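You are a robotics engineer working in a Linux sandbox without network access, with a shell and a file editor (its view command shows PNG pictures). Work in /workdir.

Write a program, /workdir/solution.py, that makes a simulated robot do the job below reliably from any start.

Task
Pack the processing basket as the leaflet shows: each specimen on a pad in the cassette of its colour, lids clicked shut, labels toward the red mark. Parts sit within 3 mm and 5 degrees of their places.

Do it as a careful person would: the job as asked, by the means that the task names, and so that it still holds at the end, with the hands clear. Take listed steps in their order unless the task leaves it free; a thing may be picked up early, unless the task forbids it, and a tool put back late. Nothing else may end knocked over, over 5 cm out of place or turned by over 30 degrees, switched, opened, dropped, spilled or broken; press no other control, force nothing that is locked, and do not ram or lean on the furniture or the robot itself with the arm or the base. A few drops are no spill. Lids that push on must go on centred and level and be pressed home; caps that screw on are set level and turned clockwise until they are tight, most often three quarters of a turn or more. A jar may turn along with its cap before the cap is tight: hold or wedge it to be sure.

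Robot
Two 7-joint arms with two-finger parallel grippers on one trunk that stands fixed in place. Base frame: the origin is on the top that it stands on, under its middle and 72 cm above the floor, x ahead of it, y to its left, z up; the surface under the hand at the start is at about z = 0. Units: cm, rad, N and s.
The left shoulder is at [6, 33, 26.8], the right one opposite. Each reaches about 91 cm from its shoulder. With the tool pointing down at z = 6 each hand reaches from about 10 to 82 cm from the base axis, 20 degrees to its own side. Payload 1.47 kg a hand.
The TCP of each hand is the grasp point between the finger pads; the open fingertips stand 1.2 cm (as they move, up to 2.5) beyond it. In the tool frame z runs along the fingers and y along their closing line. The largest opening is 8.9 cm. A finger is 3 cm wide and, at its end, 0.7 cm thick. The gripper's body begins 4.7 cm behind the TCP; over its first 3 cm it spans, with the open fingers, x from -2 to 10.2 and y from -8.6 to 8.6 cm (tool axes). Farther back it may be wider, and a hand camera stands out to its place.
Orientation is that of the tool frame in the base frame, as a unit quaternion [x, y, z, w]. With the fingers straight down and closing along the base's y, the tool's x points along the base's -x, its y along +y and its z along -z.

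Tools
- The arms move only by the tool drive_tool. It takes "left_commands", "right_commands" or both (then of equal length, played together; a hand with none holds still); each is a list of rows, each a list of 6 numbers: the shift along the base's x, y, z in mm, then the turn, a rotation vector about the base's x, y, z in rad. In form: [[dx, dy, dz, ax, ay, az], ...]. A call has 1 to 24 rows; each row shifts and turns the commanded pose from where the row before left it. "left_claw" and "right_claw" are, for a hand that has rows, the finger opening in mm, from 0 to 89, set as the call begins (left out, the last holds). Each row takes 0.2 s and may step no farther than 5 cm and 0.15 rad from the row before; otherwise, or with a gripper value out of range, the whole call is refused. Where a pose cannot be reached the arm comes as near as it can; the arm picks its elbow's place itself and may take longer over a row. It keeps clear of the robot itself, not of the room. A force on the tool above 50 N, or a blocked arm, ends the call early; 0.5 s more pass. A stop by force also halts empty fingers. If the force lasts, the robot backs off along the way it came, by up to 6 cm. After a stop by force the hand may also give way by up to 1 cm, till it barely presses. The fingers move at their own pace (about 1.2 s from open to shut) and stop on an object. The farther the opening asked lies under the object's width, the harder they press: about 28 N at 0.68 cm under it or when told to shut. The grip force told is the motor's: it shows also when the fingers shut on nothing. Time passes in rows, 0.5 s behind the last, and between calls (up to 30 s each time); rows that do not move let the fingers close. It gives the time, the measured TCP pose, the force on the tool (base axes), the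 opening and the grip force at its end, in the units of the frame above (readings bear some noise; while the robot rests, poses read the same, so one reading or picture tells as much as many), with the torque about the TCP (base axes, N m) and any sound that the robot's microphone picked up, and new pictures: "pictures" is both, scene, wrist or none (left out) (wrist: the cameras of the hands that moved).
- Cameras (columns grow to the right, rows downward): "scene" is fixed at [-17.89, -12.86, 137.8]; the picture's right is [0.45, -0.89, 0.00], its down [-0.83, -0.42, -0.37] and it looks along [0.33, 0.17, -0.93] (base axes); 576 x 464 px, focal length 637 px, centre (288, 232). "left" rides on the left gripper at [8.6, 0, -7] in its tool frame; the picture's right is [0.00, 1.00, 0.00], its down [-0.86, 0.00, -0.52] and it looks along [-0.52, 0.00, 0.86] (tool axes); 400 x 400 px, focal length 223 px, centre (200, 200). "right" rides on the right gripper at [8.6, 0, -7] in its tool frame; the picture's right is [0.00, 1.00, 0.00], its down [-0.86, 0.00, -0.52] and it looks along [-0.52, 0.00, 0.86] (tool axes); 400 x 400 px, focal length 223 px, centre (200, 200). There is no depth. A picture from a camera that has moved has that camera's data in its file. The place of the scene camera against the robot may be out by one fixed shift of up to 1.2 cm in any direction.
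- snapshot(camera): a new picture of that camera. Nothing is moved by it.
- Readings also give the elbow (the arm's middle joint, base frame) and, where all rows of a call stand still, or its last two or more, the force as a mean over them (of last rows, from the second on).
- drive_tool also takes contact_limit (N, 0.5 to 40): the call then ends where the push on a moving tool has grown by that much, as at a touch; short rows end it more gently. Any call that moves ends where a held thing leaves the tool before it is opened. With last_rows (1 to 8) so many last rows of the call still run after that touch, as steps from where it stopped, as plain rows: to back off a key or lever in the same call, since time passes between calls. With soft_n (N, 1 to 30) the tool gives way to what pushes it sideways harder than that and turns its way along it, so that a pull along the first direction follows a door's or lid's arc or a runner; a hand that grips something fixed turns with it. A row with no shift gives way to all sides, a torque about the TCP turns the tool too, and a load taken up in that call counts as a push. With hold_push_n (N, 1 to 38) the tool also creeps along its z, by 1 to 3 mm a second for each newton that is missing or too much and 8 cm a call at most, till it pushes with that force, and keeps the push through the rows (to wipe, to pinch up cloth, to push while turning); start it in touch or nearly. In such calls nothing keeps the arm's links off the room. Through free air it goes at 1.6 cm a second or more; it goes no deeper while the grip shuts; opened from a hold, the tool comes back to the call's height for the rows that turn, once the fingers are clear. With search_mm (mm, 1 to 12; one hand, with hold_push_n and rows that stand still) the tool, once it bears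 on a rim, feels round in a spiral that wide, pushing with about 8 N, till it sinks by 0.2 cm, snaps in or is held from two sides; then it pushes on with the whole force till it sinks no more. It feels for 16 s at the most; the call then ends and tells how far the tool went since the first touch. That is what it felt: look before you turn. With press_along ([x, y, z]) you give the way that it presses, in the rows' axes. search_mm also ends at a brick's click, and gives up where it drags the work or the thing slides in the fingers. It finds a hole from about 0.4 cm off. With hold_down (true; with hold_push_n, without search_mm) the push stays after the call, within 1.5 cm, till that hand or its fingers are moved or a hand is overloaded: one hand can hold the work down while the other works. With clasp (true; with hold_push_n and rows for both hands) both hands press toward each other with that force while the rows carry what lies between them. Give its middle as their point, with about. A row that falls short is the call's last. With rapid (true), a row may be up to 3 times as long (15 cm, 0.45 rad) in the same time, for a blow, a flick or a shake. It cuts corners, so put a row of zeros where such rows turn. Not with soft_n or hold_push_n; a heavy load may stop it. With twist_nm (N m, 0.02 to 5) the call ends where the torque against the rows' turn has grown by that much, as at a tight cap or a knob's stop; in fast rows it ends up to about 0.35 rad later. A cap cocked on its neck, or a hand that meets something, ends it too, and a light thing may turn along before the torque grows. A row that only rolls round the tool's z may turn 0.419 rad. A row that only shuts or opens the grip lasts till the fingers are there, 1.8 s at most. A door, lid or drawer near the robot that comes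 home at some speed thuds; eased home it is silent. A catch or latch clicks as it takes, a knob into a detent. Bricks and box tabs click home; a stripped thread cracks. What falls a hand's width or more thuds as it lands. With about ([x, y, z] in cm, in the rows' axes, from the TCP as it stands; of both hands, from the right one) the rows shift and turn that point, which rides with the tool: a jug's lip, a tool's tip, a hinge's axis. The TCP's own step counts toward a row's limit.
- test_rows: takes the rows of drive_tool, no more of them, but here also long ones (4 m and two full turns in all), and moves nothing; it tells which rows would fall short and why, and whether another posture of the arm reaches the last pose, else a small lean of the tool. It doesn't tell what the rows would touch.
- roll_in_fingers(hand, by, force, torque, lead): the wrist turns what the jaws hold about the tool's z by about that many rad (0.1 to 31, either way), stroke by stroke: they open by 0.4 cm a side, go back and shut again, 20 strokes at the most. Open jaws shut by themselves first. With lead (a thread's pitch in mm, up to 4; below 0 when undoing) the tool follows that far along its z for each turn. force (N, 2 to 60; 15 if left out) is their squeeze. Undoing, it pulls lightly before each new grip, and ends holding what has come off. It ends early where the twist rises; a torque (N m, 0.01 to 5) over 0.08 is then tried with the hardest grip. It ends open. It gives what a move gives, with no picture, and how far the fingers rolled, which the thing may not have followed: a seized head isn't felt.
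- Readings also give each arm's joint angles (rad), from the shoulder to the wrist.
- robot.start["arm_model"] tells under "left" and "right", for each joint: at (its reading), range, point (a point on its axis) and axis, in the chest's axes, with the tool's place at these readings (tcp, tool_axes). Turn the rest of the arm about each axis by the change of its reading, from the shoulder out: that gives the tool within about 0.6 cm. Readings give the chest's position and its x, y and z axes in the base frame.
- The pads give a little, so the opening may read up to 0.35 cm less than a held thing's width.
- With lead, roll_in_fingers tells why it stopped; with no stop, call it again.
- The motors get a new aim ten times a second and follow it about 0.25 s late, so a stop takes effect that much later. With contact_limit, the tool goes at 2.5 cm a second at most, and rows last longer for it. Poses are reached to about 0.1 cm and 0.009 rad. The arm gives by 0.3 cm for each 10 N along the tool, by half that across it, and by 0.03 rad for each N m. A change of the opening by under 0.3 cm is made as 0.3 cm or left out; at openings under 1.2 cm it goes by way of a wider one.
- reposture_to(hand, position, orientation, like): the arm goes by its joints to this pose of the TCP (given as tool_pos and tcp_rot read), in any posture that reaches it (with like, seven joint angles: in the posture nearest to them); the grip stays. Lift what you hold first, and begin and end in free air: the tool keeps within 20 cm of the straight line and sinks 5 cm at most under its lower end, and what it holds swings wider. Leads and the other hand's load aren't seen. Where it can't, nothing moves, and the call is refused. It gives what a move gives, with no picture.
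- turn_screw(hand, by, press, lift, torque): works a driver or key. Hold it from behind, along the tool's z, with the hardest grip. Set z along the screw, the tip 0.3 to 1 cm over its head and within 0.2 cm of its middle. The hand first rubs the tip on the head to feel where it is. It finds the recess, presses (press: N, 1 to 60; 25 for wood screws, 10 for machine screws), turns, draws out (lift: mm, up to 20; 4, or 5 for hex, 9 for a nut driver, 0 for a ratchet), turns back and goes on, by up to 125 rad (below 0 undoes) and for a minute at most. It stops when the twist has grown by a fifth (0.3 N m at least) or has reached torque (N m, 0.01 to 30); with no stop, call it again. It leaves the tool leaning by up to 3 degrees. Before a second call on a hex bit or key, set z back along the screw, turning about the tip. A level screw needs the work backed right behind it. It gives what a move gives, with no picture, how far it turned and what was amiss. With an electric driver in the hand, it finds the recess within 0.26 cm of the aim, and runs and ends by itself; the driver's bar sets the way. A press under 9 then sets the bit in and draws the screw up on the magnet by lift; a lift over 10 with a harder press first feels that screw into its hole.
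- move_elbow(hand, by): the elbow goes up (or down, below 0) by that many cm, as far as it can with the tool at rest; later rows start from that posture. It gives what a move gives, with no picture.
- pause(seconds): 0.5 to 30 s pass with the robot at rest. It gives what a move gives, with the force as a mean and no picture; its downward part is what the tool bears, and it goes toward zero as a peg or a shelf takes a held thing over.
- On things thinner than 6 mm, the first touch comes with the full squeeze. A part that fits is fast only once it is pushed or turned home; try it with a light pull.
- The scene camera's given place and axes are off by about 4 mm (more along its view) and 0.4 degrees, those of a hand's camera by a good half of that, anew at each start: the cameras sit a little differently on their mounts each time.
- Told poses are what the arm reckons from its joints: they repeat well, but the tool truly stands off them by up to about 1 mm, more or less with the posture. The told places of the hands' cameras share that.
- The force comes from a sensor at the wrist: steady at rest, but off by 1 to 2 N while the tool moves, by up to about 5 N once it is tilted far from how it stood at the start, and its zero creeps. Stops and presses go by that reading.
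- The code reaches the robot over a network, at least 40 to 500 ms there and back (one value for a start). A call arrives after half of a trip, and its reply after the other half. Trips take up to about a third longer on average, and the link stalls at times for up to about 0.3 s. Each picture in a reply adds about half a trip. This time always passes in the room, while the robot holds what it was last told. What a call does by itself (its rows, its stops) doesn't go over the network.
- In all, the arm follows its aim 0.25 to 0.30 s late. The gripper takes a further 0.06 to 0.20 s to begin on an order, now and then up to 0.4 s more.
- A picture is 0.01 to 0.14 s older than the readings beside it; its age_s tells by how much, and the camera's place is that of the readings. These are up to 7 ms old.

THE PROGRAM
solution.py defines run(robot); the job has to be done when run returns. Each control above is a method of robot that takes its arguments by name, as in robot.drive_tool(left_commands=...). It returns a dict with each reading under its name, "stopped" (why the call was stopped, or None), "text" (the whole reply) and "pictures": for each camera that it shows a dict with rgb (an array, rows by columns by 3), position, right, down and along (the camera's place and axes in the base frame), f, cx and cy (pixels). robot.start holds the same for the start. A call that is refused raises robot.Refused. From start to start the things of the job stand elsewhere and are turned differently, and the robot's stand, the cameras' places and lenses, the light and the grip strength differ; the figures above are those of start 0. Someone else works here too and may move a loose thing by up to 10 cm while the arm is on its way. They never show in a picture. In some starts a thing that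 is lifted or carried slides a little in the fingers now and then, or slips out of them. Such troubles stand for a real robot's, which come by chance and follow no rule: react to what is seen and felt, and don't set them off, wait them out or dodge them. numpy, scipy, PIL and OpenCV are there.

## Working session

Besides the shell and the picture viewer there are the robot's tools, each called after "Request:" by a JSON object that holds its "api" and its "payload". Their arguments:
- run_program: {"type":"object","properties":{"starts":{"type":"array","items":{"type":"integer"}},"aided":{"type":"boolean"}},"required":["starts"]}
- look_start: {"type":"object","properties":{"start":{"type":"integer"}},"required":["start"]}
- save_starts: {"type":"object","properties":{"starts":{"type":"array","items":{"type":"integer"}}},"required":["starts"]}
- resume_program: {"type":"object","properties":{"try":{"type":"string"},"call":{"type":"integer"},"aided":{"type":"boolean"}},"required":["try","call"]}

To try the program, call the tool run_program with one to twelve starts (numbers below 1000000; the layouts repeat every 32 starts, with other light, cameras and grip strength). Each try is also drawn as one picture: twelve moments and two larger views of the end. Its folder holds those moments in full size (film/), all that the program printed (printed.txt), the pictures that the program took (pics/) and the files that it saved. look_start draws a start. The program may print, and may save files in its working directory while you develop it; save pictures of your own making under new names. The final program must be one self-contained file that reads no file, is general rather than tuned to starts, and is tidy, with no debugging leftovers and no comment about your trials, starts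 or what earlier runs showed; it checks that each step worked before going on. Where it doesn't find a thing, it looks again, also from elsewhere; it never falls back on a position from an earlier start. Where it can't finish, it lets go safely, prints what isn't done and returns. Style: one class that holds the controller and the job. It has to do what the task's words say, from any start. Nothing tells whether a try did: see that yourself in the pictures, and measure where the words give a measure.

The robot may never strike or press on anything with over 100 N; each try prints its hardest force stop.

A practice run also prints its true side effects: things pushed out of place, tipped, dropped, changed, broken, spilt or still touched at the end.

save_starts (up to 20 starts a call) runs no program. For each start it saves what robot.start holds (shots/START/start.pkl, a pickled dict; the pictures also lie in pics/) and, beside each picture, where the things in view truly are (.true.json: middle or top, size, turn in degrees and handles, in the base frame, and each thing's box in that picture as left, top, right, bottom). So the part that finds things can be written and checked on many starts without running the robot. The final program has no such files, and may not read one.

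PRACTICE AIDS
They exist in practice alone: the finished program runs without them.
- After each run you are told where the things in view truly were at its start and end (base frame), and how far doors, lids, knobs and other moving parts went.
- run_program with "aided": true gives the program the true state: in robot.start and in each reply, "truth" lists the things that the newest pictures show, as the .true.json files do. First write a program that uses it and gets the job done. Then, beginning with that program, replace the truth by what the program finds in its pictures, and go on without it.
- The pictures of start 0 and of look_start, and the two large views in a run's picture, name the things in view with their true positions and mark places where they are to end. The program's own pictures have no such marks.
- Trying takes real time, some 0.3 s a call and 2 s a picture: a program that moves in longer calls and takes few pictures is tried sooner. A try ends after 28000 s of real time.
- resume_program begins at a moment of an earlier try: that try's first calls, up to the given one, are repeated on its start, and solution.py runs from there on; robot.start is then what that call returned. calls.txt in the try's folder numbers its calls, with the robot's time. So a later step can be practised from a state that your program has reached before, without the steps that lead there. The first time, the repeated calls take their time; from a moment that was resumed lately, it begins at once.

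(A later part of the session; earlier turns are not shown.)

View /tmp/a.png

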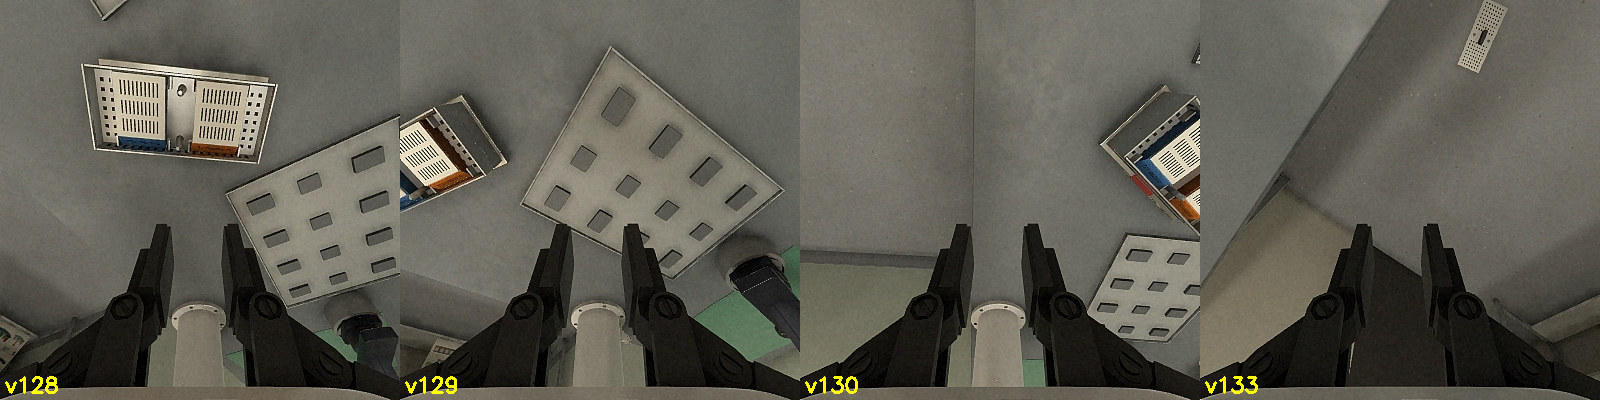

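```bash
cd /workdir; wc -l dev/main.py; sed -n 1,420p dev/main.py
```

```text
1452 dev/main.py
"""Packs the processing basket: two tiers of cassettes, each with pad, specimen and lid, then the cover.

Lengths are in cm, angles in rad. A pose is a 4x4 matrix; a part's frame lies in the middle of its underside.
"""
from contextlib import ExitStack, contextmanager, suppress
from itertools import islice, product, tee
from types import SimpleNamespace as Record

import cv2
import numpy as np
from numpy.linalg import inv, norm
from scipy.optimize import least_squares
from scipy.spatial.transform import Rotation


def frame(shift=(0, 0, 0), turn=(0, 0, 0)):
    pose = np.eye(4)
    pose[:3, :3] = cv2.Rodrigues(np.array(turn, float))[0]
    pose[:3, 3] = shift
    return pose


def upright(x, y, z, yaw=0.0):
    return frame((x, y, z), (0, 0, yaw))


def raised(pose, dz):
    return upright(0, 0, dz) @ pose


def at_height(pose, z):
    return raised(pose, z - pose[2, 3])


def levelled(pose):
    return upright(*pose[:3, 3], yaw_of(pose))


def carry(pose, points):
    return np.asarray(points) @ pose[:3, :3].T + pose[:3, 3]


def turn_of(pose):
    return Rotation.from_matrix(pose[:3, :3]).as_rotvec()


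def yaw_of(pose):
    return np.arctan2(-pose[0, 1], pose[1, 1])


def lean_of(tool):
    return turn_of(inv(levelled(tool) @ DOWN) @ tool)


def tilt_of(pose):
    return np.arccos(min(1.0, abs(pose[2, 2])))


def apart(a, b):
    return norm(a[:2, 3] - b[:2, 3])


def distinct(matches, gap):
    """The (score, pose) matches that have no better one within the gap, the best first."""
    best = []
    for score, pose in sorted(matches, key=lambda match: -match[0]):
        if all(apart(pose, other) > gap for _, other in best):
            best.append((score, pose))
    return best


def wrap(angle, period=2 * np.pi):
    return (angle + period / 2) % period - period / 2


def finger_tip(opening):
    """How far the fingertips stand beyond the TCP: the fingers swing on 5.5 cm links."""
    return np.sqrt(5.5 ** 2 - (opening / 2 - 0.89) ** 2) - 3.0


def pierce(pose, boxes, points, rays):
    """For each box and each ray from a point: at which multiples of the ray it enters and leaves the box."""
    crossings = (boxes.reshape(-1, 1, 3, 2) - carry(inv(pose), points)[..., None]) / (rays @ pose[:3, :3] + 1e-9)[..., None]
    return crossings.min(3).max(2), crossings.max(3).min(2)


def mirrored(*boxes):
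    """Boxes (x0, x1, y0, y1, z0, z1) with their mirror images in x and y."""
    return sorted({(*sorted((a * x0, a * x1)), *sorted((b * y0, b * y1)), z0, z1)
                   for x0, x1, y0, y1, z0, z1 in boxes for a in (1, -1) for b in (1, -1)})


def holes(z):
    return [(side * (1.8 + 0.95 * i), 0.95 * j, z, 0.185, 0.185)
            for side in (-1, 1) for i in range(8) for j in range(-3, 4)]


def slots(y, z):
    return [(0.4 * i - 1.8, y + 1.8 * j, z, 0.075, 0.65) for i in range(10) for j in (-1, 0, 1)]


def rack(z):
    """Floor, walls and ribs of a tier whose floor lies at z."""
    return mirrored((-9.4, 9.4, -4.15, 4.15, z - 0.3, z - 0.02), (-9.4, 9.4, 3.85, 4.15, z, z + 2.25),
                    (9.1, 9.4, -4.15, 4.15, z, z + 2.25), (1.1, 1.4, 2.65, 3.85, z, z + 1.3),
                    (6.8, 7.1, 2.65, 3.85, z, z + 1.3))


def shape(size, solids, marks=(), hull=(), cell=0.2, step=6, period=np.pi, noise=0.3):
    """solids hide what lies behind them, marks are dark (x, y, z, half x, half y), hull gives the coloured outline;
    cell and step (degrees) set the grain of the coarse search, period is the turn after which it fits again,
    noise is the scatter of its marks or outline in pixels."""
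    return Record(size=np.array(size), solids=np.array(solids), marks=np.reshape(marks, (-1, 5)),
                  hull=np.reshape(hull, (-1, 3)), cell=cell, step=np.radians(step), period=period, noise=noise)


CASSETTE_SIDE = ((3.75, 0), (3.75, 1.7), (-2.45, 1.7), (-3.75, 0.35), (-3.75, 0))
SHAPES = {
    'basket': shape((18.8, 8.3, 4.0),
                    rack(1.8) + mirrored((-0.35, 0.35, 2.35, 3.05, 1.8, 7.7), (-9.9, 9.9, -4.8, 4.8, 0, 0.6)),
                    holes(1.8), cell=0.95 / 8, step=2),
    'tier': shape((18.8, 8.3, 2.6), rack(0.3), holes(0.3), cell=0.95 / 8, step=2),
    'cover': shape((18.8, 8.3, 2.8), [(-9.4, 9.4, -4.15, 4.15, 0, 0.28), (-2, 2, -0.65, 0.65, 0.3, 2.8)], holes(0.3),
                   cell=0.95 / 8, step=2),
    'cassette': shape((5.2, 7.5, 1.7),
                      [(2.3, 2.6, -2.45, 3.75, 0, 1.7), (-2.6, -2.3, -2.45, 3.75, 0, 1.7),
                       (-2.6, 2.6, 3.45, 3.75, 0, 1.7), (-2.6, 2.6, -2.45, -2.15, 0, 1.7),
                       (-2.6, 2.6, -3.1, -2.45, 0, 1.0), (-2.6, 2.6, -3.75, 3.75, 0, 0.18)], slots(0.65, 0.2),
                      [(x, y, z) for x in (-2.6, 2.6) for y, z in CASSETTE_SIDE], period=2 * np.pi),
    'lid': shape((5.2, 6.2, 0.6), [(-2.6, 2.6, -3.1, 3.1, 0.2, 0.58)], slots(0, 0.63), cell=0.1, step=3),
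    'pad': shape((4.4, 5.4, 0.4), [(-2.2, 2.2, -2.7, 2.7, 0, 0.4)],
                 hull=[(x, y, z) for x in (-2.2, 2.2) for y in (-2.7, 2.7) for z in (0.12, 0.4)], noise=0.5),
    'specimen': shape((3.8, 3.8, 0.7), [(-1.7, 1.7, -1.7, 1.7, 0, 0.7)],
                      hull=[(1.87 * np.cos(a), 1.87 * np.sin(a), z) for a in np.arange(24) * np.pi / 12
                            for z in (0, 0.7)], step=360, period=2 * np.pi, noise=1.5),
    'upturned cassette': shape((5.2, 7.5, 1.7), [(-2.6, 2.6, -3.75, 3.75, 0, 1.7)],
                               hull=[(x, y, 1.7 - z) for x in (-2.6, 2.6) for y, z in CASSETTE_SIDE]),
    'upturned lid': shape((5.2, 6.2, 0.3), [(-2.6, 2.6, -3.1, 3.1, 0, 0.3)],
                          hull=[(x, y, 0.3) for x in (-2.6, 2.6) for y in (-3.1, 3.1)]),
}
UPTURNED = {'cassette': 'upturned cassette', 'lid': 'upturned lid'}

# Hue (typical, from, to) and saturation (from, to).
COLOURS = {'orange': (24, 8, 36, 0.5, 2), 'yellow': (48, 36, 72, 0.45, 2), 'green': (135, 75, 168, 0.22, 2),
           'teal': (191, 170, 203, 0.3, 2), 'blue': (214, 203, 240, 0.28, 2), 'red': (358, 335, 372, 0.4, 2),
           'tan': (28, 8, 50, 0.17, 0.56)}

# across: the tool's yaw on the part; width and length of what the fingers hold; tips: fingertip height over the
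# underside; room: extra opening to come down with; squeeze: opening asked under the width; rests: heights of the
# table, a tray and the part's own stand; entry: height over its place where it is still clear of the basket;
# play: height under which it has gone in; press: height of the face to press or slide it home by.
GRIPS = {
    'cassette': Record(across=np.pi / 2, width=5.2, length=7.5, tips=0.7, room=0.7, squeeze=0.7, rests=(0, 0.4),
                       entry=2.9, play=1.1, press=0.2),
    'pad': Record(across=np.pi / 2, width=4.4, length=5.4, tips=0.15, room=1.0, squeeze=0.5, rests=(0, 0.4, 1.1),
                  entry=1.3, play=0.3, press=0.4),
    'specimen': Record(across=np.pi / 2, width=3.8, length=3.8, tips=0.25, room=1.2, squeeze=0.35,
                       rests=(0, 0.4, 0.9), entry=1.3, play=0.3, press=0.7),
    'lid': Record(across=np.pi / 2, width=5.2, length=6.2, tips=0.22, room=1.0, squeeze=0.7, rests=(0, 0.4, 1.1),
                  entry=1.3, play=0.3, press=0.7),
    'tier': Record(across=0, width=8.3, length=18.8, tips=1.1, room=0.6, squeeze=0.7, rests=(0, 0.4),
                   entry=4.6, play=3.0, press=0.3),
    'cover': Record(across=0, width=1.3, length=4.0, tips=1.1, room=1.4, squeeze=0.7, rests=(0, 0.4),
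                    entry=2.0, play=0.7, press=2.8),
    'upturned cassette': Record(across=np.pi / 2, width=5.2, length=7.5, tips=0.7, room=1.0, squeeze=0.7, rests=(0, 0.4)),
    'upturned lid': Record(across=np.pi / 2, width=5.2, length=6.2, tips=0.05, room=1.0, squeeze=0.7, rests=(0, 0.4, 1.1)),
}
INLAYS = ('pad', 'specimen')
PLATES = ('tier', 'cover')

# The leaflet's steps: kind, colour, and x and z of the place in the basket, whose red mark lies at -y.
# For what goes into or onto a cassette, z counts from that cassette's underside.
LEAFLET = [step
           for floor, colours, plate in ((1.8, ('yellow', 'green'), ('tier', None, 0, 4.0)),
                                         (4.3, ('blue', 'orange'), ('cover', None, 0, 6.6)))
           for step in [(kind, {'pad': 'teal', 'lid': None}.get(kind, colour), x, z)
                        for kind, z in (('cassette', floor), ('pad', 0.27), ('specimen', 0.67), ('lid', 1.4))
                        for colour, x in zip(colours, (-4.1, 4.1))] + [plate]]
CAVITY_Y = 0.65

HANDS = ('left', 'right')
DOWN = frame(turn=(0, np.pi, 0))
FLANK = ((0.7, 0), (1.1, 2.5), (1.5, 3.6), (2, 4.3), (2.6, 4.9), (3.2, 5.5), (3.8, 5.8))  # finger's back: out, up
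NUDGES = [(0, 0)] + [(0.085 * ring * np.sin(a), 0.085 * ring * np.cos(a))
                     for ring in (1, 2, 3) for half in np.arange(3 * ring) * np.pi / 3 / ring
                     for a in (half, half + np.pi)]
TRAVEL_Z = 13.0
LEVEL = (1.0, 1.0, 0.06, 0.004, 0.004, 0.1)  # slack of a fit for what stands level at a known height
LOOSE = (1.0, 1.0, 0.6, 0.1, 0.1, 0.1)
ASKEW = (1.0, 1.0, 1.0, 0.3, 0.3, 0.3)


def part(kind, colour=None, pose=np.eye(4), astray=False, stuck=False):
    """astray: it may lie at any height and slant near the pose; stuck: it has to be taken away from there;
    spots: where each hand could put it down; around: the loose parts next to it."""
    return Record(kind=kind, colour=colour, shape=SHAPES[kind], pose=pose, astray=astray, stuck=stuck, spots={}, around=[])


def guises(kind, colour, pose=np.eye(4)):
    """The part right way up and, if it then looks different, upside down."""
    return [part(kind, colour, pose)] + ([part(UPTURNED[kind], colour or 'white', pose)] if kind in UPTURNED else [])


class Setback(Exception):
    """A step did not work."""


class BasketPacker:
    def __init__(self, robot):
        self.robot = robot
        self.state = dict(robot.start)
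        self.arms = robot.start['arm_model']
        self.aim = {hand: self.tool(hand) for hand in HANDS}
        self.mount = {hand: np.eye(4) for hand in HANDS}
        self.parked = set()
        self.barred = {hand: [] for hand in HANDS}
        self.held = None                # the part in the fingers; its pose is in the tool frame
        self.clicked = False            # whether the part last taken has snapped home
        self.bench = None
        self.basket = None
        self.packed = [part('basket')]  # poses in the basket's frame, from the bottom up
        self.sightings = []             # loose parts as last seen
        self.tray_yaw = 0.0

    # ------------------------------------------------------------------ kinematics

    @staticmethod
    def other(hand):
        return HANDS[hand == 'left']

    def tool(self, hand):
        return frame(self.state[hand + '_tool_pos'], Rotation.from_quat(self.state[hand + '_tcp_rot']).as_rotvec())

    def width(self, hand):
        return self.state[hand + '_width']

    def joints(self, hand):
        return np.array(self.state[hand + '_joint angles'])

    def polar(self, hand, pose):
        """Distance and bearing of a pose from the hand's shoulder."""
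        x, y = pose[:2, 3] - self.arms[hand]['point'][0][:2]
        return np.hypot(x, y), np.arctan2(y, x)

    def outward(self, hand, distance, bearing, z):
        """The tool pointing down at a place about the shoulder, its camera away from it."""
        x, y, _ = self.arms[hand]['point'][0]
        return upright(x, y, z, bearing) @ upright(distance, 0, 0, np.pi) @ DOWN

    def twist(self, hand, pose):
        return wrap(yaw_of(pose) - self.polar(hand, pose)[1] - np.pi)

    def roll_sense(self, hand):
        arm = self.arms[hand]
        return -np.sign(np.dot(arm['axis'][6], arm['tool_axes'][2]))

    def forward(self, hand, joints):
        arm = self.arms[hand]
        link, points, axes = frame(self.state['chest position']), [], []
        for point, axis, angle in zip(arm['point'], arm['axis'], joints - arm['at']):
            points.append(carry(link, point))
            axes.append(link[:3, :3] @ axis)
            link = link @ frame(point, np.multiply(axis, angle)) @ frame(np.negative(point))
        tool = frame(arm['tcp'])
        tool[:3, :3] = np.transpose(arm['tool_axes'])
        return link @ tool, np.array(points), np.array(axes)

    def inverse(self, hand, pose, joints):
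        """Joint angles for the pose near the given ones, or None. The elbow is drawn inward near the walls and
        where the arm is folded tight; with the wrist turned over it goes to the side that spares the forearm's roll."""
        low, high = np.transpose(self.arms[hand]['range']) + [[0.02], [-0.02]]
        joints, wrist = np.clip(joints, low, high), self.wrist(joints)
        distance, bearing = self.polar(hand, pose)
        aside = upright(0, 0, 0, bearing)[:3, 1] * (wrist or -1) * self.roll_sense(hand)
        for count in range(40):
            tool, points, axes = self.forward(hand, joints)
            offset = (points[3] - points[0]) @ aside
            lack = 10 - distance / 9 - offset if wrist else max(self.bulge(hand, points, axes), 22 - distance - offset)
            error = np.r_[(pose - tool)[:3, 3] / 30, turn_of(pose @ inv(tool)), lack / 30]
            if abs(error[:6]).max() < 2e-3:
                return joints
            elbow = np.cross(axes, points[3] - points) @ aside * (np.arange(7) < 3) * (count < 7 and lack != 0)
            jacobian = np.c_[np.cross(axes, tool[:3, 3] - points) / 30, axes, elbow / 30].T
            for _ in range(2):
                step = jacobian.T @ np.linalg.solve(jacobian @ jacobian.T + 1e-4 * np.eye(7), error)
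                jacobian = jacobian * ~((joints <= low) & (step < 0) | (joints >= high) & (step > 0))
            joints = np.clip(joints + step / max(1, 2 * abs(step).max()), low, high)
        return None

    def posture(self, hand, pose, wrist):
        """Joint angles with the elbow up, or None. wrist is 0 for the usual posture and 1 or -1 for those
        with the wrist turned over, which reach closer to the shoulder."""
        sense, (distance, bearing) = self.roll_sense(hand), self.polar(hand, pose)
        aside = wrist * min(distance / 13, 2.6)
        seed = (aside - sense * bearing, -0.5 * abs(wrist), -aside, 2.3, 2.6 * wrist, -0.8 if wrist else 0.8)
        roll = wrap(sense * (yaw_of(pose) - yaw_of(self.forward(hand, np.r_[seed, 0])[0])))
        for last in (roll, -roll)[:1 + (abs(roll) > 2.7)]:
            joints = self.inverse(hand, pose, seed + (last,))
            if joints is not None and self.wrist(joints) == wrist:
                return joints
        return None

    @staticmethod
    def wrist(joints):
        return int(np.sign(joints[4])) if joints[5] < 0 else 0

    def plans(self, hand, poses):
        """(strain, joint angles at the first pose) for each posture that serves all the poses, the easiest first.
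        The wrist never turns over with a part in the fingers."""
        plans, now = [], self.wrist(self.joints(hand))
        for wrist in (now,) if self.held else (0, 1, -1):
            postures = [self.posture(hand, pose, wrist) for pose in poses]
            if all(joints is not None for joints in postures):
                strain = max(3 * abs(np.sin(joints[4] - 2.6 * wrist)) + 3 * max(0, 1.2 - joints[3])
                             + 4 * (abs(joints[0]) > 2.9) + (abs(joints[6]) > 2.9)
                             + self.bulge(hand, *self.forward(hand, joints)[1:]) / 3 for joints in postures)
                plans.append((strain + 0.8 * abs(wrist) + 0.2 * (wrist != now), postures[0]))
        return sorted(plans, key=lambda plan: plan[0])

    def overhang(self, pose, points=((0, 0, 0), (10, 0, -6))):
        """How far points in a frame, or else the tool and its camera, stand out beyond the trays toward the walls."""
        return max(0, (carry(inv(self.bench) @ pose, points)[:, :2] - (40, 43)).max())

    def bulge(self, hand, points, axes):
        """The overhang of the elbow's housing, which sits on the arm's outer side."""
        return self.overhang(np.eye(4), [points[3] + 6.5 * self.roll_sense(hand) * axes[3]])

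    def crowding(self, hand, pose):
        """How near the tool comes to the robot's body, the table and the walls; its camera is best on the robot's side."""
        own, other = (self.arms[side]['point'][0][:2] for side in (hand, self.other(hand)))
        back, camera = carry(pose, [(0, y, -8.5) for y in (0, -3, 3)])[:, :2], carry(pose, (10, 0, -6))[:2]
        lowest = carry(pose, [(x, y, -4.7) for x, y in ((10, -3), (10, 3), (-3, -7), (-3, 7))])[:, 2].min()
        room = min(norm(camera - post) for post in ((0, 0), own))
        if min(norm(back - own, axis=1).min() - 12.9, norm(back[0] - other) - 18, room - 9, lowest - 2.5) < 0 \
                or pose[2, 2] > -0.6:
            return np.inf
        return ((max(0, 17 - room) + max(0, 28 - norm(back[0] - other))) / 2 + max(0, norm(back[0] - own) - 45) / 6
                + self.overhang(pose) / 2 + norm(camera) / 50 + 6 * tilt_of(pose) ** 2)

    def strain(self, hand, *poses):
        """How awkward it is for the hand to serve the poses with one posture."""
        crowding = sum(self.crowding(hand, pose) for pose in poses)
        plans = crowding < np.inf and self.plans(hand, poses)
        return crowding + plans[0][0] if plans else np.inf

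    # ------------------------------------------------------------------ motion

    @staticmethod
    def between(start, goal, step=3.5):
        """Poses along a straight line."""
        shift, turn = (goal - start)[:3, 3], turn_of(goal @ inv(start))
        count = max(1, int(np.ceil(max(norm(shift) / step, norm(turn) / 0.14))))
        return [frame(start[:3, 3] + shift * k, turn * k) @ frame(turn=turn_of(start))
                for k in np.arange(1, count + 1) / count]

    def rows(self, hand, path):
        return [np.r_[(b - a)[:3, 3] * 10, turn_of(b @ inv(a))].tolist() for a, b in zip([self.aim[hand]] + path, path)]

    def arrive(self, hand, reply, goal):
        """Takes in the reply to a move; False if it ended early."""
        self.state.update(reply)
        self.clicked |= 'snap' in (reply.get('heard') or '')
        self.parked.discard(hand)
        whole = not reply['stopped'] and 'short' not in reply['text']
        self.aim[hand] = goal if whole and goal is not None else self.tool(hand)
        self.check_hold(hand)
        return whole

    def drive(self, hand, path, **options):
        for first in range(0, len(path), 24):
            piece = path[first:first + 24]
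            reply = self.robot.drive_tool(**{hand + '_commands': self.rows(hand, piece)}, **options)
            if not self.arrive(hand, reply, None if 'hold_push_n' in options else piece[-1]):
                return False
        return True

    def move(self, hand, *goals, step=3.5):
        path = [pose for a, b in zip((self.aim[hand], *goals), goals) for pose in self.between(a, b, step)]
        if not self.drive(hand, path + path[-1:]) and self.state['stopped']:
            raise Setback(f'the {hand} hand was stopped on its way')

    def feel(self, hand, goal, step=0.15, force=3):
        """Moves slowly to the goal; True if something is touched before, twice at the same place."""
        touched = None
        while not self.drive(hand, self.between(self.aim[hand], goal, step), contact_limit=force):
            left = norm((goal - self.tool(hand))[:3, 3])
            if touched is not None and left > touched - 0.15:
                return True
            touched = left
        return False

    def set_opening(self, hand, opening):
        if abs(self.width(hand) - min(8.9, opening)) > 0.15:
            self.drive(hand, [self.aim[hand]], **{hand + '_claw': min(89.0, opening * 10)})

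    def reachable(self, hand, path):
        return not path or 'fall short' not in self.robot.test_rows(**{hand + '_commands': self.rows(hand, path)})['text']

    def swing(self, hand, joints, goal=None):
        """Goes straight by the joints; False if that is refused or was blocked before."""
        if any(norm((joints - barred)[:6]) < 0.2 for barred in self.barred[hand]):
            return False
        goal = self.forward(hand, joints)[0] if goal is None else goal
        try:
            reply = self.robot.reposture_to(hand=hand, position=goal[:3, 3].tolist(), like=joints.tolist(),
                                            orientation=Rotation.from_matrix(goal[:3, :3]).as_quat().tolist())
        except self.robot.Refused:
            return False
        before = self.joints(hand)
        if not self.arrive(hand, reply, goal):
            if 'blocked' in reply['text']:
                self.barred[hand].append(joints)
                self.swing(hand, before)
            raise Setback(f'the {hand} hand was stopped on its way')
        return True

    def route(self, hand, start, end, depth=4):
        """Joint angles to pass between two postures, so that the tool neither tips nor sinks on its way."""
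        poses = [self.forward(hand, joints)[0] for joints in np.linspace(start, end, 5)]
        course = np.array([(*lean_of(pose), pose[2, 3]) for pose in poses])
```

```bash
cd /workdir; sed -n 420,900p dev/main.py
```

```text
        course = np.array([(*lean_of(pose), pose[2, 3]) for pose in poses])
        even = np.linspace(course[0], course[-1], 5)
        if depth and (norm((course - even)[:, :3], axis=1).max() > (0.025 if self.held else 0.1)
                      or course[:, 3].min() < even[:, 3].min() - 0.5):
            level = at_height(levelled(poses[2]), max(course[2, 3], even[2, 3])) @ DOWN @ frame(turn=even[2, :3])
            if (middle := self.inverse(hand, level, (start + end) / 2)) is not None:
                return self.route(hand, start, middle, depth - 1) + [middle] + self.route(hand, middle, end, depth - 1)
        return []

    def glide(self, hand, joints, goal=None):
        return all(self.swing(hand, way) for way in self.route(hand, self.joints(hand), joints)) \
            and self.swing(hand, joints, goal)

    def turn_wrist(self, hand, wrist):
        """Changes the wrist's posture in small steps near the shoulder, where the tool has room to swing."""
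        while (now := self.wrist(self.joints(hand))) != wrist:
            gate = self.outward(hand, 22, np.clip(self.polar(hand, self.aim[hand])[1], -0.4, 0.4), TRAVEL_Z + 3)
            ends = [self.posture(hand, gate, side) for side in (now, 0 if now else wrist)]
            if not (self.glide(hand, ends[0]) and all(self.swing(hand, joints) for joints in np.linspace(*ends, 4)[1:])):
                return False
        return True

    def stand_off(self, hand, joints):
        """For a posture that leans or is close to the shoulder, goes to an upright one in which the hand can turn."""
        pose = self.forward(hand, joints)[0]
        distance, bearing = self.polar(hand, pose)
        if distance < 20 or tilt_of(pose) > 0.3:
            clear = self.outward(hand, np.clip(distance, 23, 52), bearing, pose[2, 3])
            if (joints := self.inverse(hand, clear @ upright(0, 0, 0, -self.twist(hand, pose)), joints)) is not None:
                self.glide(hand, joints)

    def above(self, pose, least=0):
        """The tool drawn back along its axis until it is clear of everything."""
        height = TRAVEL_Z + 5 * tilt_of(pose) + 2 * bool(self.held and self.held.kind in PLATES)
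        return pose @ upright(0, 0, -max(least, (height - pose[2, 3]) / np.cos(tilt_of(pose))))

    def centred(self, hand, pose):
        """The tool, turned as it is, at the position of a pose."""
        return frame((pose - self.aim[hand])[:3, 3]) @ self.aim[hand]

    def rise(self, hand, least=0):
        goal = self.above(self.aim[hand], least)
        if goal[2, 3] > self.aim[hand][2, 3] + 0.2:
            self.move(hand, goal)

    def travel(self, hand, goal, then=(), later=()):
        """Goes to a pose above everything, in a posture that also serves for the poses that follow then and later."""
        for _, joints in self.plans(hand, [goal, *then, *later]):
            self.rise(hand)
            if abs(joints - self.joints(hand))[4:].max() > 0.8:
                self.stand_off(hand, self.joints(hand))
                if not self.turn_wrist(hand, self.wrist(joints)):
                    continue
                self.stand_off(hand, joints)
            if self.glide(hand, joints, goal) and self.reachable(hand, list(then)):
                return True
        return False

    def park(self, hand):
        """Takes the hand as far to its own side as the walls allow."""
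        if hand not in self.parked:
            side = 1 if hand == 'left' else -1
            self.travel(hand, min((self.outward(hand, 26, side * bearing, 30) for bearing in np.arange(0.5, -0.6, -0.1)),
                                  key=self.overhang))
            self.parked.add(hand)

    def make_way(self, hand):
        self.park(self.other(hand))

    # ------------------------------------------------------------------ pictures

    def look(self, camera):
        """A white-balanced picture with maps of its dark marks and its colours."""
        picture = self.robot.snapshot(camera=camera)['pictures'][camera]
        rgb = picture['rgb'].astype('f4') + 1
        level = rgb.mean(2)
        rgb /= np.median((rgb / level[..., None])[(level > 45) & (level < 235)], 0)
        rgb = cv2.GaussianBlur(rgb, (0, 0), 0.5)
        grey = rgb.mean(2)
        band = cv2.GaussianBlur(grey, (0, 0), 3) - grey
        dark = band / np.sqrt(cv2.GaussianBlur(band ** 2, (0, 0), 5) + (2 + 0.03 * grey) ** 2)
        pale = cv2.morphologyEx(np.log(rgb.min(2) + 10), cv2.MORPH_OPEN, np.ones((13, 13)))
        maps = {'grey': grey, 'dark': np.clip(dark, -1.5, 1.5), 'white': np.maximum(2.5 * (pale - np.median(pale)), 0)}
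        hue, saturation, value = cv2.split(cv2.cvtColor(cv2.GaussianBlur(rgb, (0, 0), 0.6), cv2.COLOR_RGB2HSV))
        for name, (_, low, high, least, most) in COLOURS.items():
            vivid = np.clip(np.minimum(saturation - least, most - saturation) * 10 + 0.5, 0, 1)
            maps[name] = ((hue - low) % 360 < high - low) * (value > 22) * vivid
        axes = np.transpose([picture['right'], picture['down'], picture['along']])
        told = frame(picture['position'], Rotation.from_matrix(axes).as_rotvec())
        lens = np.array([[picture['f'], 0, picture['cx'] - 0.5], [0, picture['f'], picture['cy'] - 0.5], [0, 0, 1]])
        view = Record(rgb=rgb, maps=maps, told=told, eye=told, lens=lens)
        if camera in HANDS:
            half, tip = self.width(camera) / 2, finger_tip(self.width(camera))
            fingers = mirrored((-1.5, 1.5, half - 0.1, half + 1.1, tip - 5, tip), (-2, 2, half + 0.4, 8, -6, tip - 3.2))
            view.eye, view.tool = told @ self.mount[camera], self.tool(camera)
            view.gripper = np.array(fingers + [(-2, 6.8, -9, 9, -9, -6.6)])
        return view

    @staticmethod
    def project(view, points):
        seen = carry(inv(view.eye), points) @ view.lens.T
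        return seen[..., :2] / np.maximum(seen[..., 2:], 1e-3)

    def sample(self, view, image, points):
        pixels = self.project(view, points).astype('f4').reshape(len(points), -1, 2)
        return cv2.remap(image, pixels, None, cv2.INTER_LINEAR).reshape(points.shape[:-1])

    def visible(self, view, points, parts):
        """Which points lie in the picture, hidden neither by the parts nor by the gripper."""
        pixels = self.project(view, points)
        seen = ((pixels > 3) & (pixels < np.array(view.rgb.shape[1::-1]) - 4)).all(1)
        for pose, boxes in [(p.pose, p.shape.solids) for p in parts] + [(view.tool, view.gripper)]:
            enter, leave = pierce(pose, boxes, points, view.eye[:3, 3] - points)
            seen &= ~((enter < leave) & (leave > 0.004) & (enter < 1)).any(0)
        return seen

    @staticmethod
    def placed(parts, pose):
        return [Record(**{**vars(p), 'pose': pose @ p.pose}) for p in parts]

    @staticmethod
    def template(parts):
        """The look of a stack of parts from above: weights on the picture's maps, each at its height."""
        cell = parts[0].shape.cell
        nx, ny = np.ceil((parts[0].shape.size[:2] / 2 + 0.9) / cell).astype(int)
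        grid = np.dstack(np.meshgrid(np.arange(-nx, nx + 1) * cell, np.arange(-ny, ny + 1) * cell, 0))
        open_above, layers = np.ones(grid.shape[:2], bool), {}
        for p in reversed(parts):
            x, y, _ = np.moveaxis(carry(inv(p.pose), grid + [0, 0, p.pose[2, 3]]), 2, 0)
            length, breadth, height = p.shape.size
            ring = p.kind == 'specimen'
            outside = np.hypot(x, y) - length / 2 if ring else np.maximum(abs(x) - length / 2, abs(y) - breadth / 2)
            if len(p.shape.marks) and cell < 0.15:
                ink = sum(np.clip((hx - abs(x - mx)) / cell + 0.5, 0, 1) * np.clip((hy - abs(y - my)) / cell + 0.5, 0, 1)
                          for mx, my, _, hx, hy in p.shape.marks)
                plate = open_above & (outside < (0 if p.kind == 'lid' else -0.4))
                if (ink * plate).sum() > 1:
                    key = 'dark', round(p.pose[2, 3] + p.shape.marks[0, 2], 1)
                    layers[key] = layers.get(key, 0) + (ink - ink[plate].mean()) * plate
            around = (outside > 0.3) & (outside < 0.9)
            for colour, low, high in ((p.colour, -0.45, 0), ('tan', -9, -0.5)) if ring else ((p.colour, -9, 0),):
                inside = open_above & (low < outside) & (outside < high)
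                if colour and inside.sum() * cell ** 2 > 3:
                    key = colour, round(p.pose[2, 3] + 0.7 * height, 1)
                    layers[key] = layers.get(key, 0) + (inside / inside.sum() - around / around.sum()) * 4 / cell ** 2
            open_above &= outside > 0
        total = sum(weights[weights > 0].sum() for weights in layers.values())
        return [(name, z, (weights / total).astype('f4')) for (name, z), weights in layers.items()]

    def search(self, views, parts, guess, radius, spread, count=1):
        """The best (score, pose) matches within radius and spread (rad) of the guess, in its plane."""
        base, layers = parts[0].shape, self.template(parts)
        cell, gap = base.cell, 0.8 * base.size[:2].min()
        reach = int(radius / cell)
        ny, nx = np.array(layers[0][2].shape) // 2 + reach
        matches = []
        for turn in np.arange(-int(spread / base.step), int(spread / base.step) + 1) * base.step:
            pose, scores = guess @ upright(0, 0, 0, turn), 0
            for name, z, weights in layers:
                plane = pose @ [[cell, 0, -nx * cell], [0, cell, -ny * cell], [0, 0, z], [0, 0, 1]]
                flat = sum(cv2.warpPerspective(view.maps[name], view.lens @ (inv(view.eye) @ plane)[:3],
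                                               (2 * nx + 1, 2 * ny + 1), flags=cv2.INTER_LINEAR | cv2.WARP_INVERSE_MAP)
                           for view in views)
                scores = scores + cv2.matchTemplate(flat, weights, cv2.TM_CCORR) / len(views)
            for _ in range(count):
                _, score, _, (u, v) = cv2.minMaxLoc(scores)
                matches.append((score, pose @ upright((u - reach) * cell, (v - reach) * cell, 0)))
                cv2.circle(scores, (u, v), int(gap / cell), -9, -1)
        return distinct(matches, gap)[:count]

    @staticmethod
    def tint(colour, against=None):
        """Weights on red, green and blue that show a colour and ignore grey and the colour against which it lies."""
        def chroma(name):
            rgb = cv2.cvtColor(np.float32([[[COLOURS[name][0], 1, 1]]]), cv2.COLOR_HSV2RGB)[0, 0]
            return (rgb - rgb.mean()) / norm(rgb - rgb.mean())
        if colour == 'white':
            return np.full(3, 1 / 3, 'f4')
        weights = chroma(colour)
        if against:
            weights = weights - max(0, weights @ chroma(against)) * chroma(against)
        return weights / (weights @ chroma(colour))

    def outline(self, view, p):
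        """Points on a part's outline as the camera sees it, with the directions across and along it."""
        corners = carry(p.pose, p.shape.hull)
        ring = corners[cv2.convexHull(self.project(view, corners).astype('f4'), returnPoints=False)[:, 0]]
        points, along = [], []
        for a, b in zip(ring, np.roll(ring, -1, 0)):
            count = int(norm(b - a) / 0.42)
            points += [a + (b - a) * (k + 0.5) / count for k in range(count)]
            along += [(b - a) / norm(b - a)] * count
        points, along = np.reshape(points, (-1, 3)), np.reshape(along, (-1, 3))
        across = np.cross(along, points - view.eye[:3, 3])
        across *= (np.sign(((points - corners.mean(0)) * across).sum(1)) / norm(across, axis=1))[:, None]
        return points, across, 0.12 * along

    def probe(self, view, image, points, across, along, half, span):
        """Scans across marks of a given half width, or across outlines (half = 0).

        Each row holds the expected point, the pixel where it was found, the picture's direction across it and a weight.
        """
        offsets = np.linspace(-span, span, 21)

        def profile(shift):
            lines = points[:, None] + across[:, None] * (offsets + shift)[:, None]
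            return self.sample(view, image, lines[:, :, None] + along[:, None, None] * [[-1], [0], [1]]).mean(2)

        if half:
            light = profile(half + 0.07) + profile(-half - 0.07)
            contrast = (light - profile(half - 0.07) - profile(0.07 - half)) / (light.mean(1, keepdims=True) + 10)
        else:
            inner = profile(-0.06)
            contrast = (inner - profile(0.06)) / (abs(np.percentile(inner, 75)) + 15)
        peak = contrast.argmax(1).clip(1, len(offsets) - 2)
        before, top, after = (contrast[np.arange(len(points)), peak + k] for k in (-1, 0, 1))
        nudge = np.clip((after - before) / (4 * top - 2 * before - 2 * after + 1e-6), -1, 1)
        found = points + across * (offsets[peak] + nudge * span / 10)[:, None]
        pixels = self.project(view, found)
        tangent = self.project(view, found + 0.1 * along) - pixels
        weight = (top >= np.maximum(before, after)) * (top > 0.05) * np.clip(top / max(np.median(top), 0.1), 0, 1)
        return np.c_[points, pixels, tangent[:, ::-1] * [1, -1] / norm(tangent, axis=1)[:, None], weight]

    def measure(self, view, parts, span, around, against):
        """Probes the parts' visible marks; the outline serves where there are none, and for a wide span."""
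        rows = [np.zeros((0, 8))]
        for p in parts:
            marks = p.shape.marks
            if len(marks) and (span < 0.3 or not p.colour):
                points = carry(p.pose, marks[:, :3])
                for axis in (0, 1):
                    half, across = marks[0, 3 + axis], p.pose[None, :3, axis]
                    along = p.pose[None, :3, 1 - axis] * marks[0, 4 - axis] / 2
                    seen = np.all([self.visible(view, points + side * across * (half + 0.08), parts + around)
                                   for side in (1, -1)], 0)
                    if seen.any():
                        rows.append(self.probe(view, view.maps['grey'], points[seen], across, along, half,
                                               min(span, 2.5 * half)))
            elif len(parts) == 1:
                points, across, along = self.outline(view, p)
                seen = self.visible(view, points + 0.05 * across, around)
                if seen.any():
                    rows.append(self.probe(view, view.rgb @ self.tint(p.colour, against), points[seen], across[seen],
                                           along[seen], 0, span))
        return np.vstack(rows)

    def fit(self, views, parts, pose, slack, around=(), against=None):
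        """Refines a pose by robust least squares; slack is how far it may shift and turn in its own axes.

        The result has the pose, and the count and share of the probes that agree with it.
        """
        rough = parts[0].kind == 'specimen'
        noise, slack = parts[0].shape.noise, np.r_[slack, 0.03 if rough else 1e-5]
        slack[3:] *= (0.2, 0.2, 0.01, 1) if rough else 1
        start, change = pose, np.zeros(7)
        for span in (0.5, 0.35, 0.2, 0.2) if parts[0].colour else (0.28, 0.2):
            found = [self.measure(view, self.placed(parts, pose), span, list(around), against) for view in views]
            local = [carry(inv(pose), rows[:, :3]) for rows in found]
            weight = np.concatenate([rows[:, 7] for rows in found])

            def errors(x):
                moved = start @ frame(x[:3], x[3:6]) @ np.diag([1 + x[6], 1 + x[6], 1, 1])
                return np.concatenate([((self.project(view, carry(moved, points)) - rows[:, 3:5]) * rows[:, 5:7]).sum(1)
                                       for view, points, rows in zip(views, local, found)])

            for width in np.maximum((12 * span, 5 * span, 0), 2 * noise):
                error = errors(change)
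                slopes = np.array([errors(change + step) - error for step in 1e-4 * np.eye(7)]) / 1e-4
                trust = weight / (1 + (error / width) ** 2) / (3 * noise ** 2)
                change = change - np.linalg.solve(slopes * trust @ slopes.T + np.diag(slack ** -2.0),
                                                  slopes * trust @ error + change / slack ** 2)
            pose = start @ frame(change[:3], change[3:6])
        agree = (weight > 0) & (abs(errors(change)) < 2.5 * noise)
        return Record(pose=pose, count=agree.sum(), probes=len(agree), share=agree.sum() / max(len(agree), 12))

    def lock(self, views, parts, pose, slack, around=(), against=None):
        """A fit that has not slipped by a row of holes or slots: it moves on while a neighbouring one is better."""
        best = self.fit(views, parts, pose, slack, around, against)
        pitch = 0.4 if parts[0].kind in ('cassette', 'lid') else 0.95
        for _ in range(4 if parts[0].colour is None and best.share > 0.4 else 0):
            fits = [self.fit(views, parts, best.pose @ upright(x * pitch, y * pitch, 0), slack, around)
                    for x, y in ((1, 0), (-1, 0), (0, 1), (0, -1))]
            rival = max(fits, key=lambda fit: 3 * fit.count - 2 * fit.probes)
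            if 3 * (rival.count - best.count) <= 2 * (rival.probes - best.probes):
                break
            best = rival
        return best

    # ------------------------------------------------------------------ finding things

    def looks_right(self, view, item, pose):
        """Tells apart the things whose marks or outlines are alike."""
        def mean(image, points):
            return self.sample(view, image, carry(pose, points)).mean()

        if item.kind == 'specimen':
            rim, (low, high) = item.shape.hull[1::2], COLOURS[item.colour][1:3]
            ink = np.float32([[[mean(channel, rim) for channel in cv2.split(view.rgb)]]])
            return low < cv2.cvtColor(ink, cv2.COLOR_RGB2HSV)[0, 0, 0] < high \
                and mean(view.maps['tan'], rim * (0.5, 0.5, 1)) > 0.4
        if item.kind == 'lid':
            return sum(mean(view.maps[colour], item.shape.marks[:, :3]) for colour in COLOURS.keys() - {'tan'}) < 0.5
        if item.kind in PLATES:
            handle = mean(view.maps['grey'], [(x, y, 2.6) for x in (-1.2, 0, 1.2) for y in (-0.2, 0.2)])
            plate = mean(view.maps['grey'], [(x, y, 0.3) for x in (-4.2, -3.2, 3.2, 4.2) for y in (-1.4, 1.4)])
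            return (handle < 0.6 * plate) == (item.kind == 'cover')
        if item.kind in UPTURNED.values():
            face = [(x, y, item.shape.size[2]) for x, y in product(np.linspace(-1.7, 1.7, 13), repeat=2)]
            darker, lighter = np.percentile(self.sample(view, view.maps['grey'], carry(pose, face)), (20, 80))
            return darker > 0.87 * lighter and mean(view.maps[item.colour], face) > 0.3
        return True

    def in_basket(self, pose):
        return self.basket is not None and (abs(carry(inv(self.basket), pose[:3, 3])[:2]) < (9, 4)).all()

    def detect(self, view, item, centre, radius):
        """Poses of parts like this one that lie flat within radius of a point on the table, the surest first."""
        if item.kind in PLATES + ('basket',):
            floor = [part('tier')]
            matches = [match for z in ((0.8, 1.5, 2.2) if item.kind == 'basket' else (0.3,))
                       for match in self.search([view], floor, upright(*centre, z), radius, np.pi / 2, 4)]
            fits = [(score, self.lock([view], floor, pose, LOOSE[:3] + (0.03, 0.03, 0.1)))
                    for score, pose in matches if score > 0.3]
            poses = [pose for _, pose in distinct([(3 * fit.count - 2 * fit.probes, fit.pose) for score, fit in fits
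                                                   if max(score, fit.share) > 0.75 and fit.count > 40], 8)]
            if item.kind == 'basket':
                return [raised(pose, -1.5) for pose in sorted(poses, key=lambda pose: -pose[2, 3])
                        if pose[2, 3] > 0.5 and self.looks_right(view, floor[0], pose)]
        else:
            guess = upright(*centre, GRIPS[item.kind].rests[-1], self.tray_yaw)
            matches = self.search([view], [part(item.kind, item.colour)], guess, radius, np.pi / 2, 5)
            poses = [pose for score, pose in matches if score > {'lid': 0.85, 'specimen': 0.42}.get(item.kind, 0.6)]
        return [pose for pose in poses if self.looks_right(view, item, pose) and not self.in_basket(pose)]

    def stations(self, kind):
        """Hands and poses to look over the bench from, first where this kind most likely lies."""
        tray = {'basket': -5, 'cassette': 24, 'tier': 24, 'cover': 24}.get(kind, -34)
        for x, y in sorted(product((9, -5), (24, -5, -34, -55)), key=lambda spot: abs(spot[1] - tray)):
            spot = self.bench @ upright(x, y, 0)
            hand = min(HANDS, key=lambda hand: self.polar(hand, spot)[0])
            distance, bearing = self.polar(hand, spot)
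            if distance < 45:
                yield hand, self.outward(hand, max(distance + 8, 22), bearing, 28)
            else:
                yield hand, self.outward(hand, min(distance - 4, 64), bearing, 24) @ upright(0, 0, 0, 2.8)

    def survey(self, kind, colour):
        """Yields loose parts of one kind: first those seen before, then what shows from one station after another."""
        def known():
            while match := next((p for p in self.sightings if (p.kind, p.colour) == (kind, colour)), None):
                self.sightings = [p for p in self.sightings if p is not match]
                yield match

        yield from known()
        for model, (hand, station) in product([part(kind, colour)] + guises(kind, colour), self.stations(kind)):
            self.make_way(hand)
            if self.overhang(station) < 3 and self.travel(hand, station):
                view = self.look(hand)
                poses = self.detect(view, model, carry(view.tool, (-4, 0, 0))[:2], 30)
                self.sightings += [part(kind, colour, pose, model.kind != kind) for pose in poses
                                   if ((inv(self.bench) @ pose)[:2, 3] < (32, 52)).all()]
                yield from known()

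    def confirm(self, views, item, pose, slack=LOOSE):
        """The fit of a loose part near a pose, or None if the views do not bear it out."""
        turns = (0, np.pi) if 'cassette' in item.kind else (0,)
        fit = max((self.lock(views, [part(item.kind, item.colour)], pose @ upright(0, 0, 0, turn), slack,
                             self.placed(self.packed, self.basket)) for turn in turns), key=lambda fit: fit.count)
        sound = fit.share > (0.88 if item.kind in PLATES else 0.75) and fit.count > 18 and -0.4 < fit.pose[2, 3] < 9
        return fit if sound and self.looks_right(views[0], item, fit.pose) else None

    def recognise(self, views, item):
        """The fit of a part that still lies about as it was last seen, or None."""
        return self.confirm(views, item, self.search(views, [part(item.kind, item.colour)], item.pose, 2, 0.15)[0][1])

    def inspect(self, view, item):
        """Updates a loose part's pose from a close view: as it was last seen, or else lying flat nearby."""
        fit = self.recognise([view], item)
        if not fit:
            poses = sorted(self.detect(view, item, item.pose[:2, 3], 13), key=lambda pose: apart(pose, item.pose))
            fit = next(filter(None, (self.confirm([view], item, pose) for pose in poses)), None)
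        if fit:
            item.pose = self.resting(item, fit.pose)
            self.sightings = [p for p in self.sightings if p.kind != item.kind or apart(p.pose, item.pose) > 2]
        return bool(fit)

    def seek(self, views, item):
        """The fit of a part at any height and slant near its pose, or None; like parts that lie as before don't count."""
        others = [p.pose for p in self.placed(self.packed, self.basket) + self.sightings
                  if (p.kind, p.colour) == (item.kind, item.colour) and apart(p.pose, item.pose) < 17
                  and (fit := self.recognise(views, p)) and abs((fit.pose - p.pose)[2, 3]) < 0.3]
        alone, half = [part(item.kind, item.colour)], item.shape.size[:2].min() / 2

        def is_new(pose):
            return all(apart(pose, other) > 3 for other in others)

        for slant, ways in ((0, 1), (0.27, 6), (0.55, 12), (0.85, 16)):
            planes = [frame((*item.pose[:2, 3], z), slant * np.array([np.cos(a), np.sin(a), 0]))
                      @ upright(0, 0, 0, self.tray_yaw)
                      for z in np.arange(0.2 + half * np.sin(slant), 9 if apart(item.pose, self.basket) < 20 else 4, 0.8)
                      for a in np.arange(ways) * 2 * np.pi / ways]
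            matches = [(score, pose) for plane in planes for score, pose in self.search(views, alone, plane, 10, np.pi / 2, 3)
                       if score > 0.25 and is_new(pose)]
            fits = [fit for _, pose in sorted(matches, key=lambda match: -match[0])[:8]
                    if (fit := self.confirm(views, item, pose, ASKEW)) and is_new(fit.pose)]
            if fits:
                return max(fits, key=lambda fit: fit.count / (15 + apart(fit.pose, item.pose)))
        return None

    def neighbours(self, views, item):
        """The loose parts that lie within a finger's room of this one, the nearest first."""
        found = []
        for kind, colour in dict.fromkeys(step[:2] for step in LEAFLET[len(self.packed) - 1:]):
            model, half = part(kind, colour), SHAPES[kind].size[:2] / 2
            for pose in self.detect(views[0], model, item.pose[:2, 3], half.max() + 7):
                if (fit := self.confirm(views, model, pose)) and apart(fit.pose, item.pose) > 2:
                    gap = norm(np.maximum(abs(inv(fit.pose) @ item.pose)[:2, 3] - half, 0))
                    if gap < item.shape.size[:2].max() / 2 + 2:
                        found.append((gap, part(kind, colour, fit.pose, stuck=True)))
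        return [p for _, p in sorted(found, key=lambda entry: entry[0])]

    def view_pairs(self, item):
        """Yields a hand with two views of the place of a part, then likewise from the other side and from closer by."""
        for z, back in ((16, 2), (TRAVEL_Z, 6)):
            ways = [(hand, upright(*item.pose[:2, 3], z, yaw_of(self.aim[hand]) + turn) @ DOWN @ upright(-back, 0, 0))
                    for hand in HANDS for turn in np.arange(8) * np.pi / 4]
            ways = sorted(((self.strain(*way) + 2 * (way[0] in self.parked), *way) for way in ways), key=lambda way: way[0])
            behind = next(way for way in ways if abs(wrap(yaw_of(way[2]) - yaw_of(ways[0][2]))) > 2)
            for strain, hand, pose in (ways[0], behind):
                self.make_way(hand)
                stops = (pose @ upright(0, side, 0) for side in (4, -4, 0, 8, -8) if strain < np.inf)
                if views := list(islice((self.look(hand) for stop in stops if self.travel(hand, stop)), 2)):
                    yield hand, views

    def examine(self, item):
        """Updates the pose of a part that is astray; if it is found upside down, its kind says so."""
        for guise, pairs in zip(guises(item.kind, item.colour, item.pose), tee(self.view_pairs(item))):
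            for item.hand, views in pairs:
                if fit := self.seek(views, guise):
                    item.kind, item.colour, item.shape = guise.kind, guise.colour, guise.shape
                    item.pose = self.resting(item, fit.pose)
                    item.around = [] if self.in_basket(item.pose) else self.neighbours(views, item)
                    return True
        return False

    def track_basket(self, view, around=(), wide=True):
        """Updates the basket's pose from a view; False if it does not show."""
        for radius, spread in ((1.5, 0.08), (13, np.pi / 2))[:1 + wide]:
            pose = self.search([view], self.packed, upright(*self.basket[:2, 3], 0, yaw_of(self.basket)), radius, spread)
            fit = self.lock([view], self.packed, pose[0][1], LEVEL, around)
            if fit.share > 0.7 and fit.count > 15:
                self.basket = fit.pose
                return True
        return False

    def find_bench(self):
        """Lays a frame between the tray of the pads and that of the cassettes, with y toward the latter.
        A tray that the scene camera does not show is looked for in front of its arm."""
        view = self.look('scene')

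        def middle(hand, kind, colours):
            spots = [pose[:2, 3] for colour in colours
                     for pose in self.detect(view, part(kind, colour), (45, 0), 60)[:4 // len(colours)]]
            return np.median(spots or [self.outward(hand, 18, 0, 0)[:2, 3]], 0)

        right, left = middle('right', 'pad', ['teal']), middle('left', 'cassette', ['yellow', 'blue', 'orange'])
        self.bench = upright(*(left + right) / 2, 0, np.arctan2(right[0] - left[0], left[1] - right[1]))
        self.tray_yaw = yaw_of(self.bench) - np.pi / 2

    def find_basket(self):
        for seen in self.survey('basket', None):
            self.basket = seen.pose
            if all(self.calibrate(hand) for hand in HANDS[::-1]):
                return
            self.basket, self.mount = None, {hand: np.eye(4) for hand in HANDS}
        raise Setback('the basket was not found')

    def calibrate(self, hand):
        """Circles over the basket to learn how the camera sits on the hand, and on which side the red mark is."""
        self.make_way(hand)
        self.set_opening(hand, 8.9)
```

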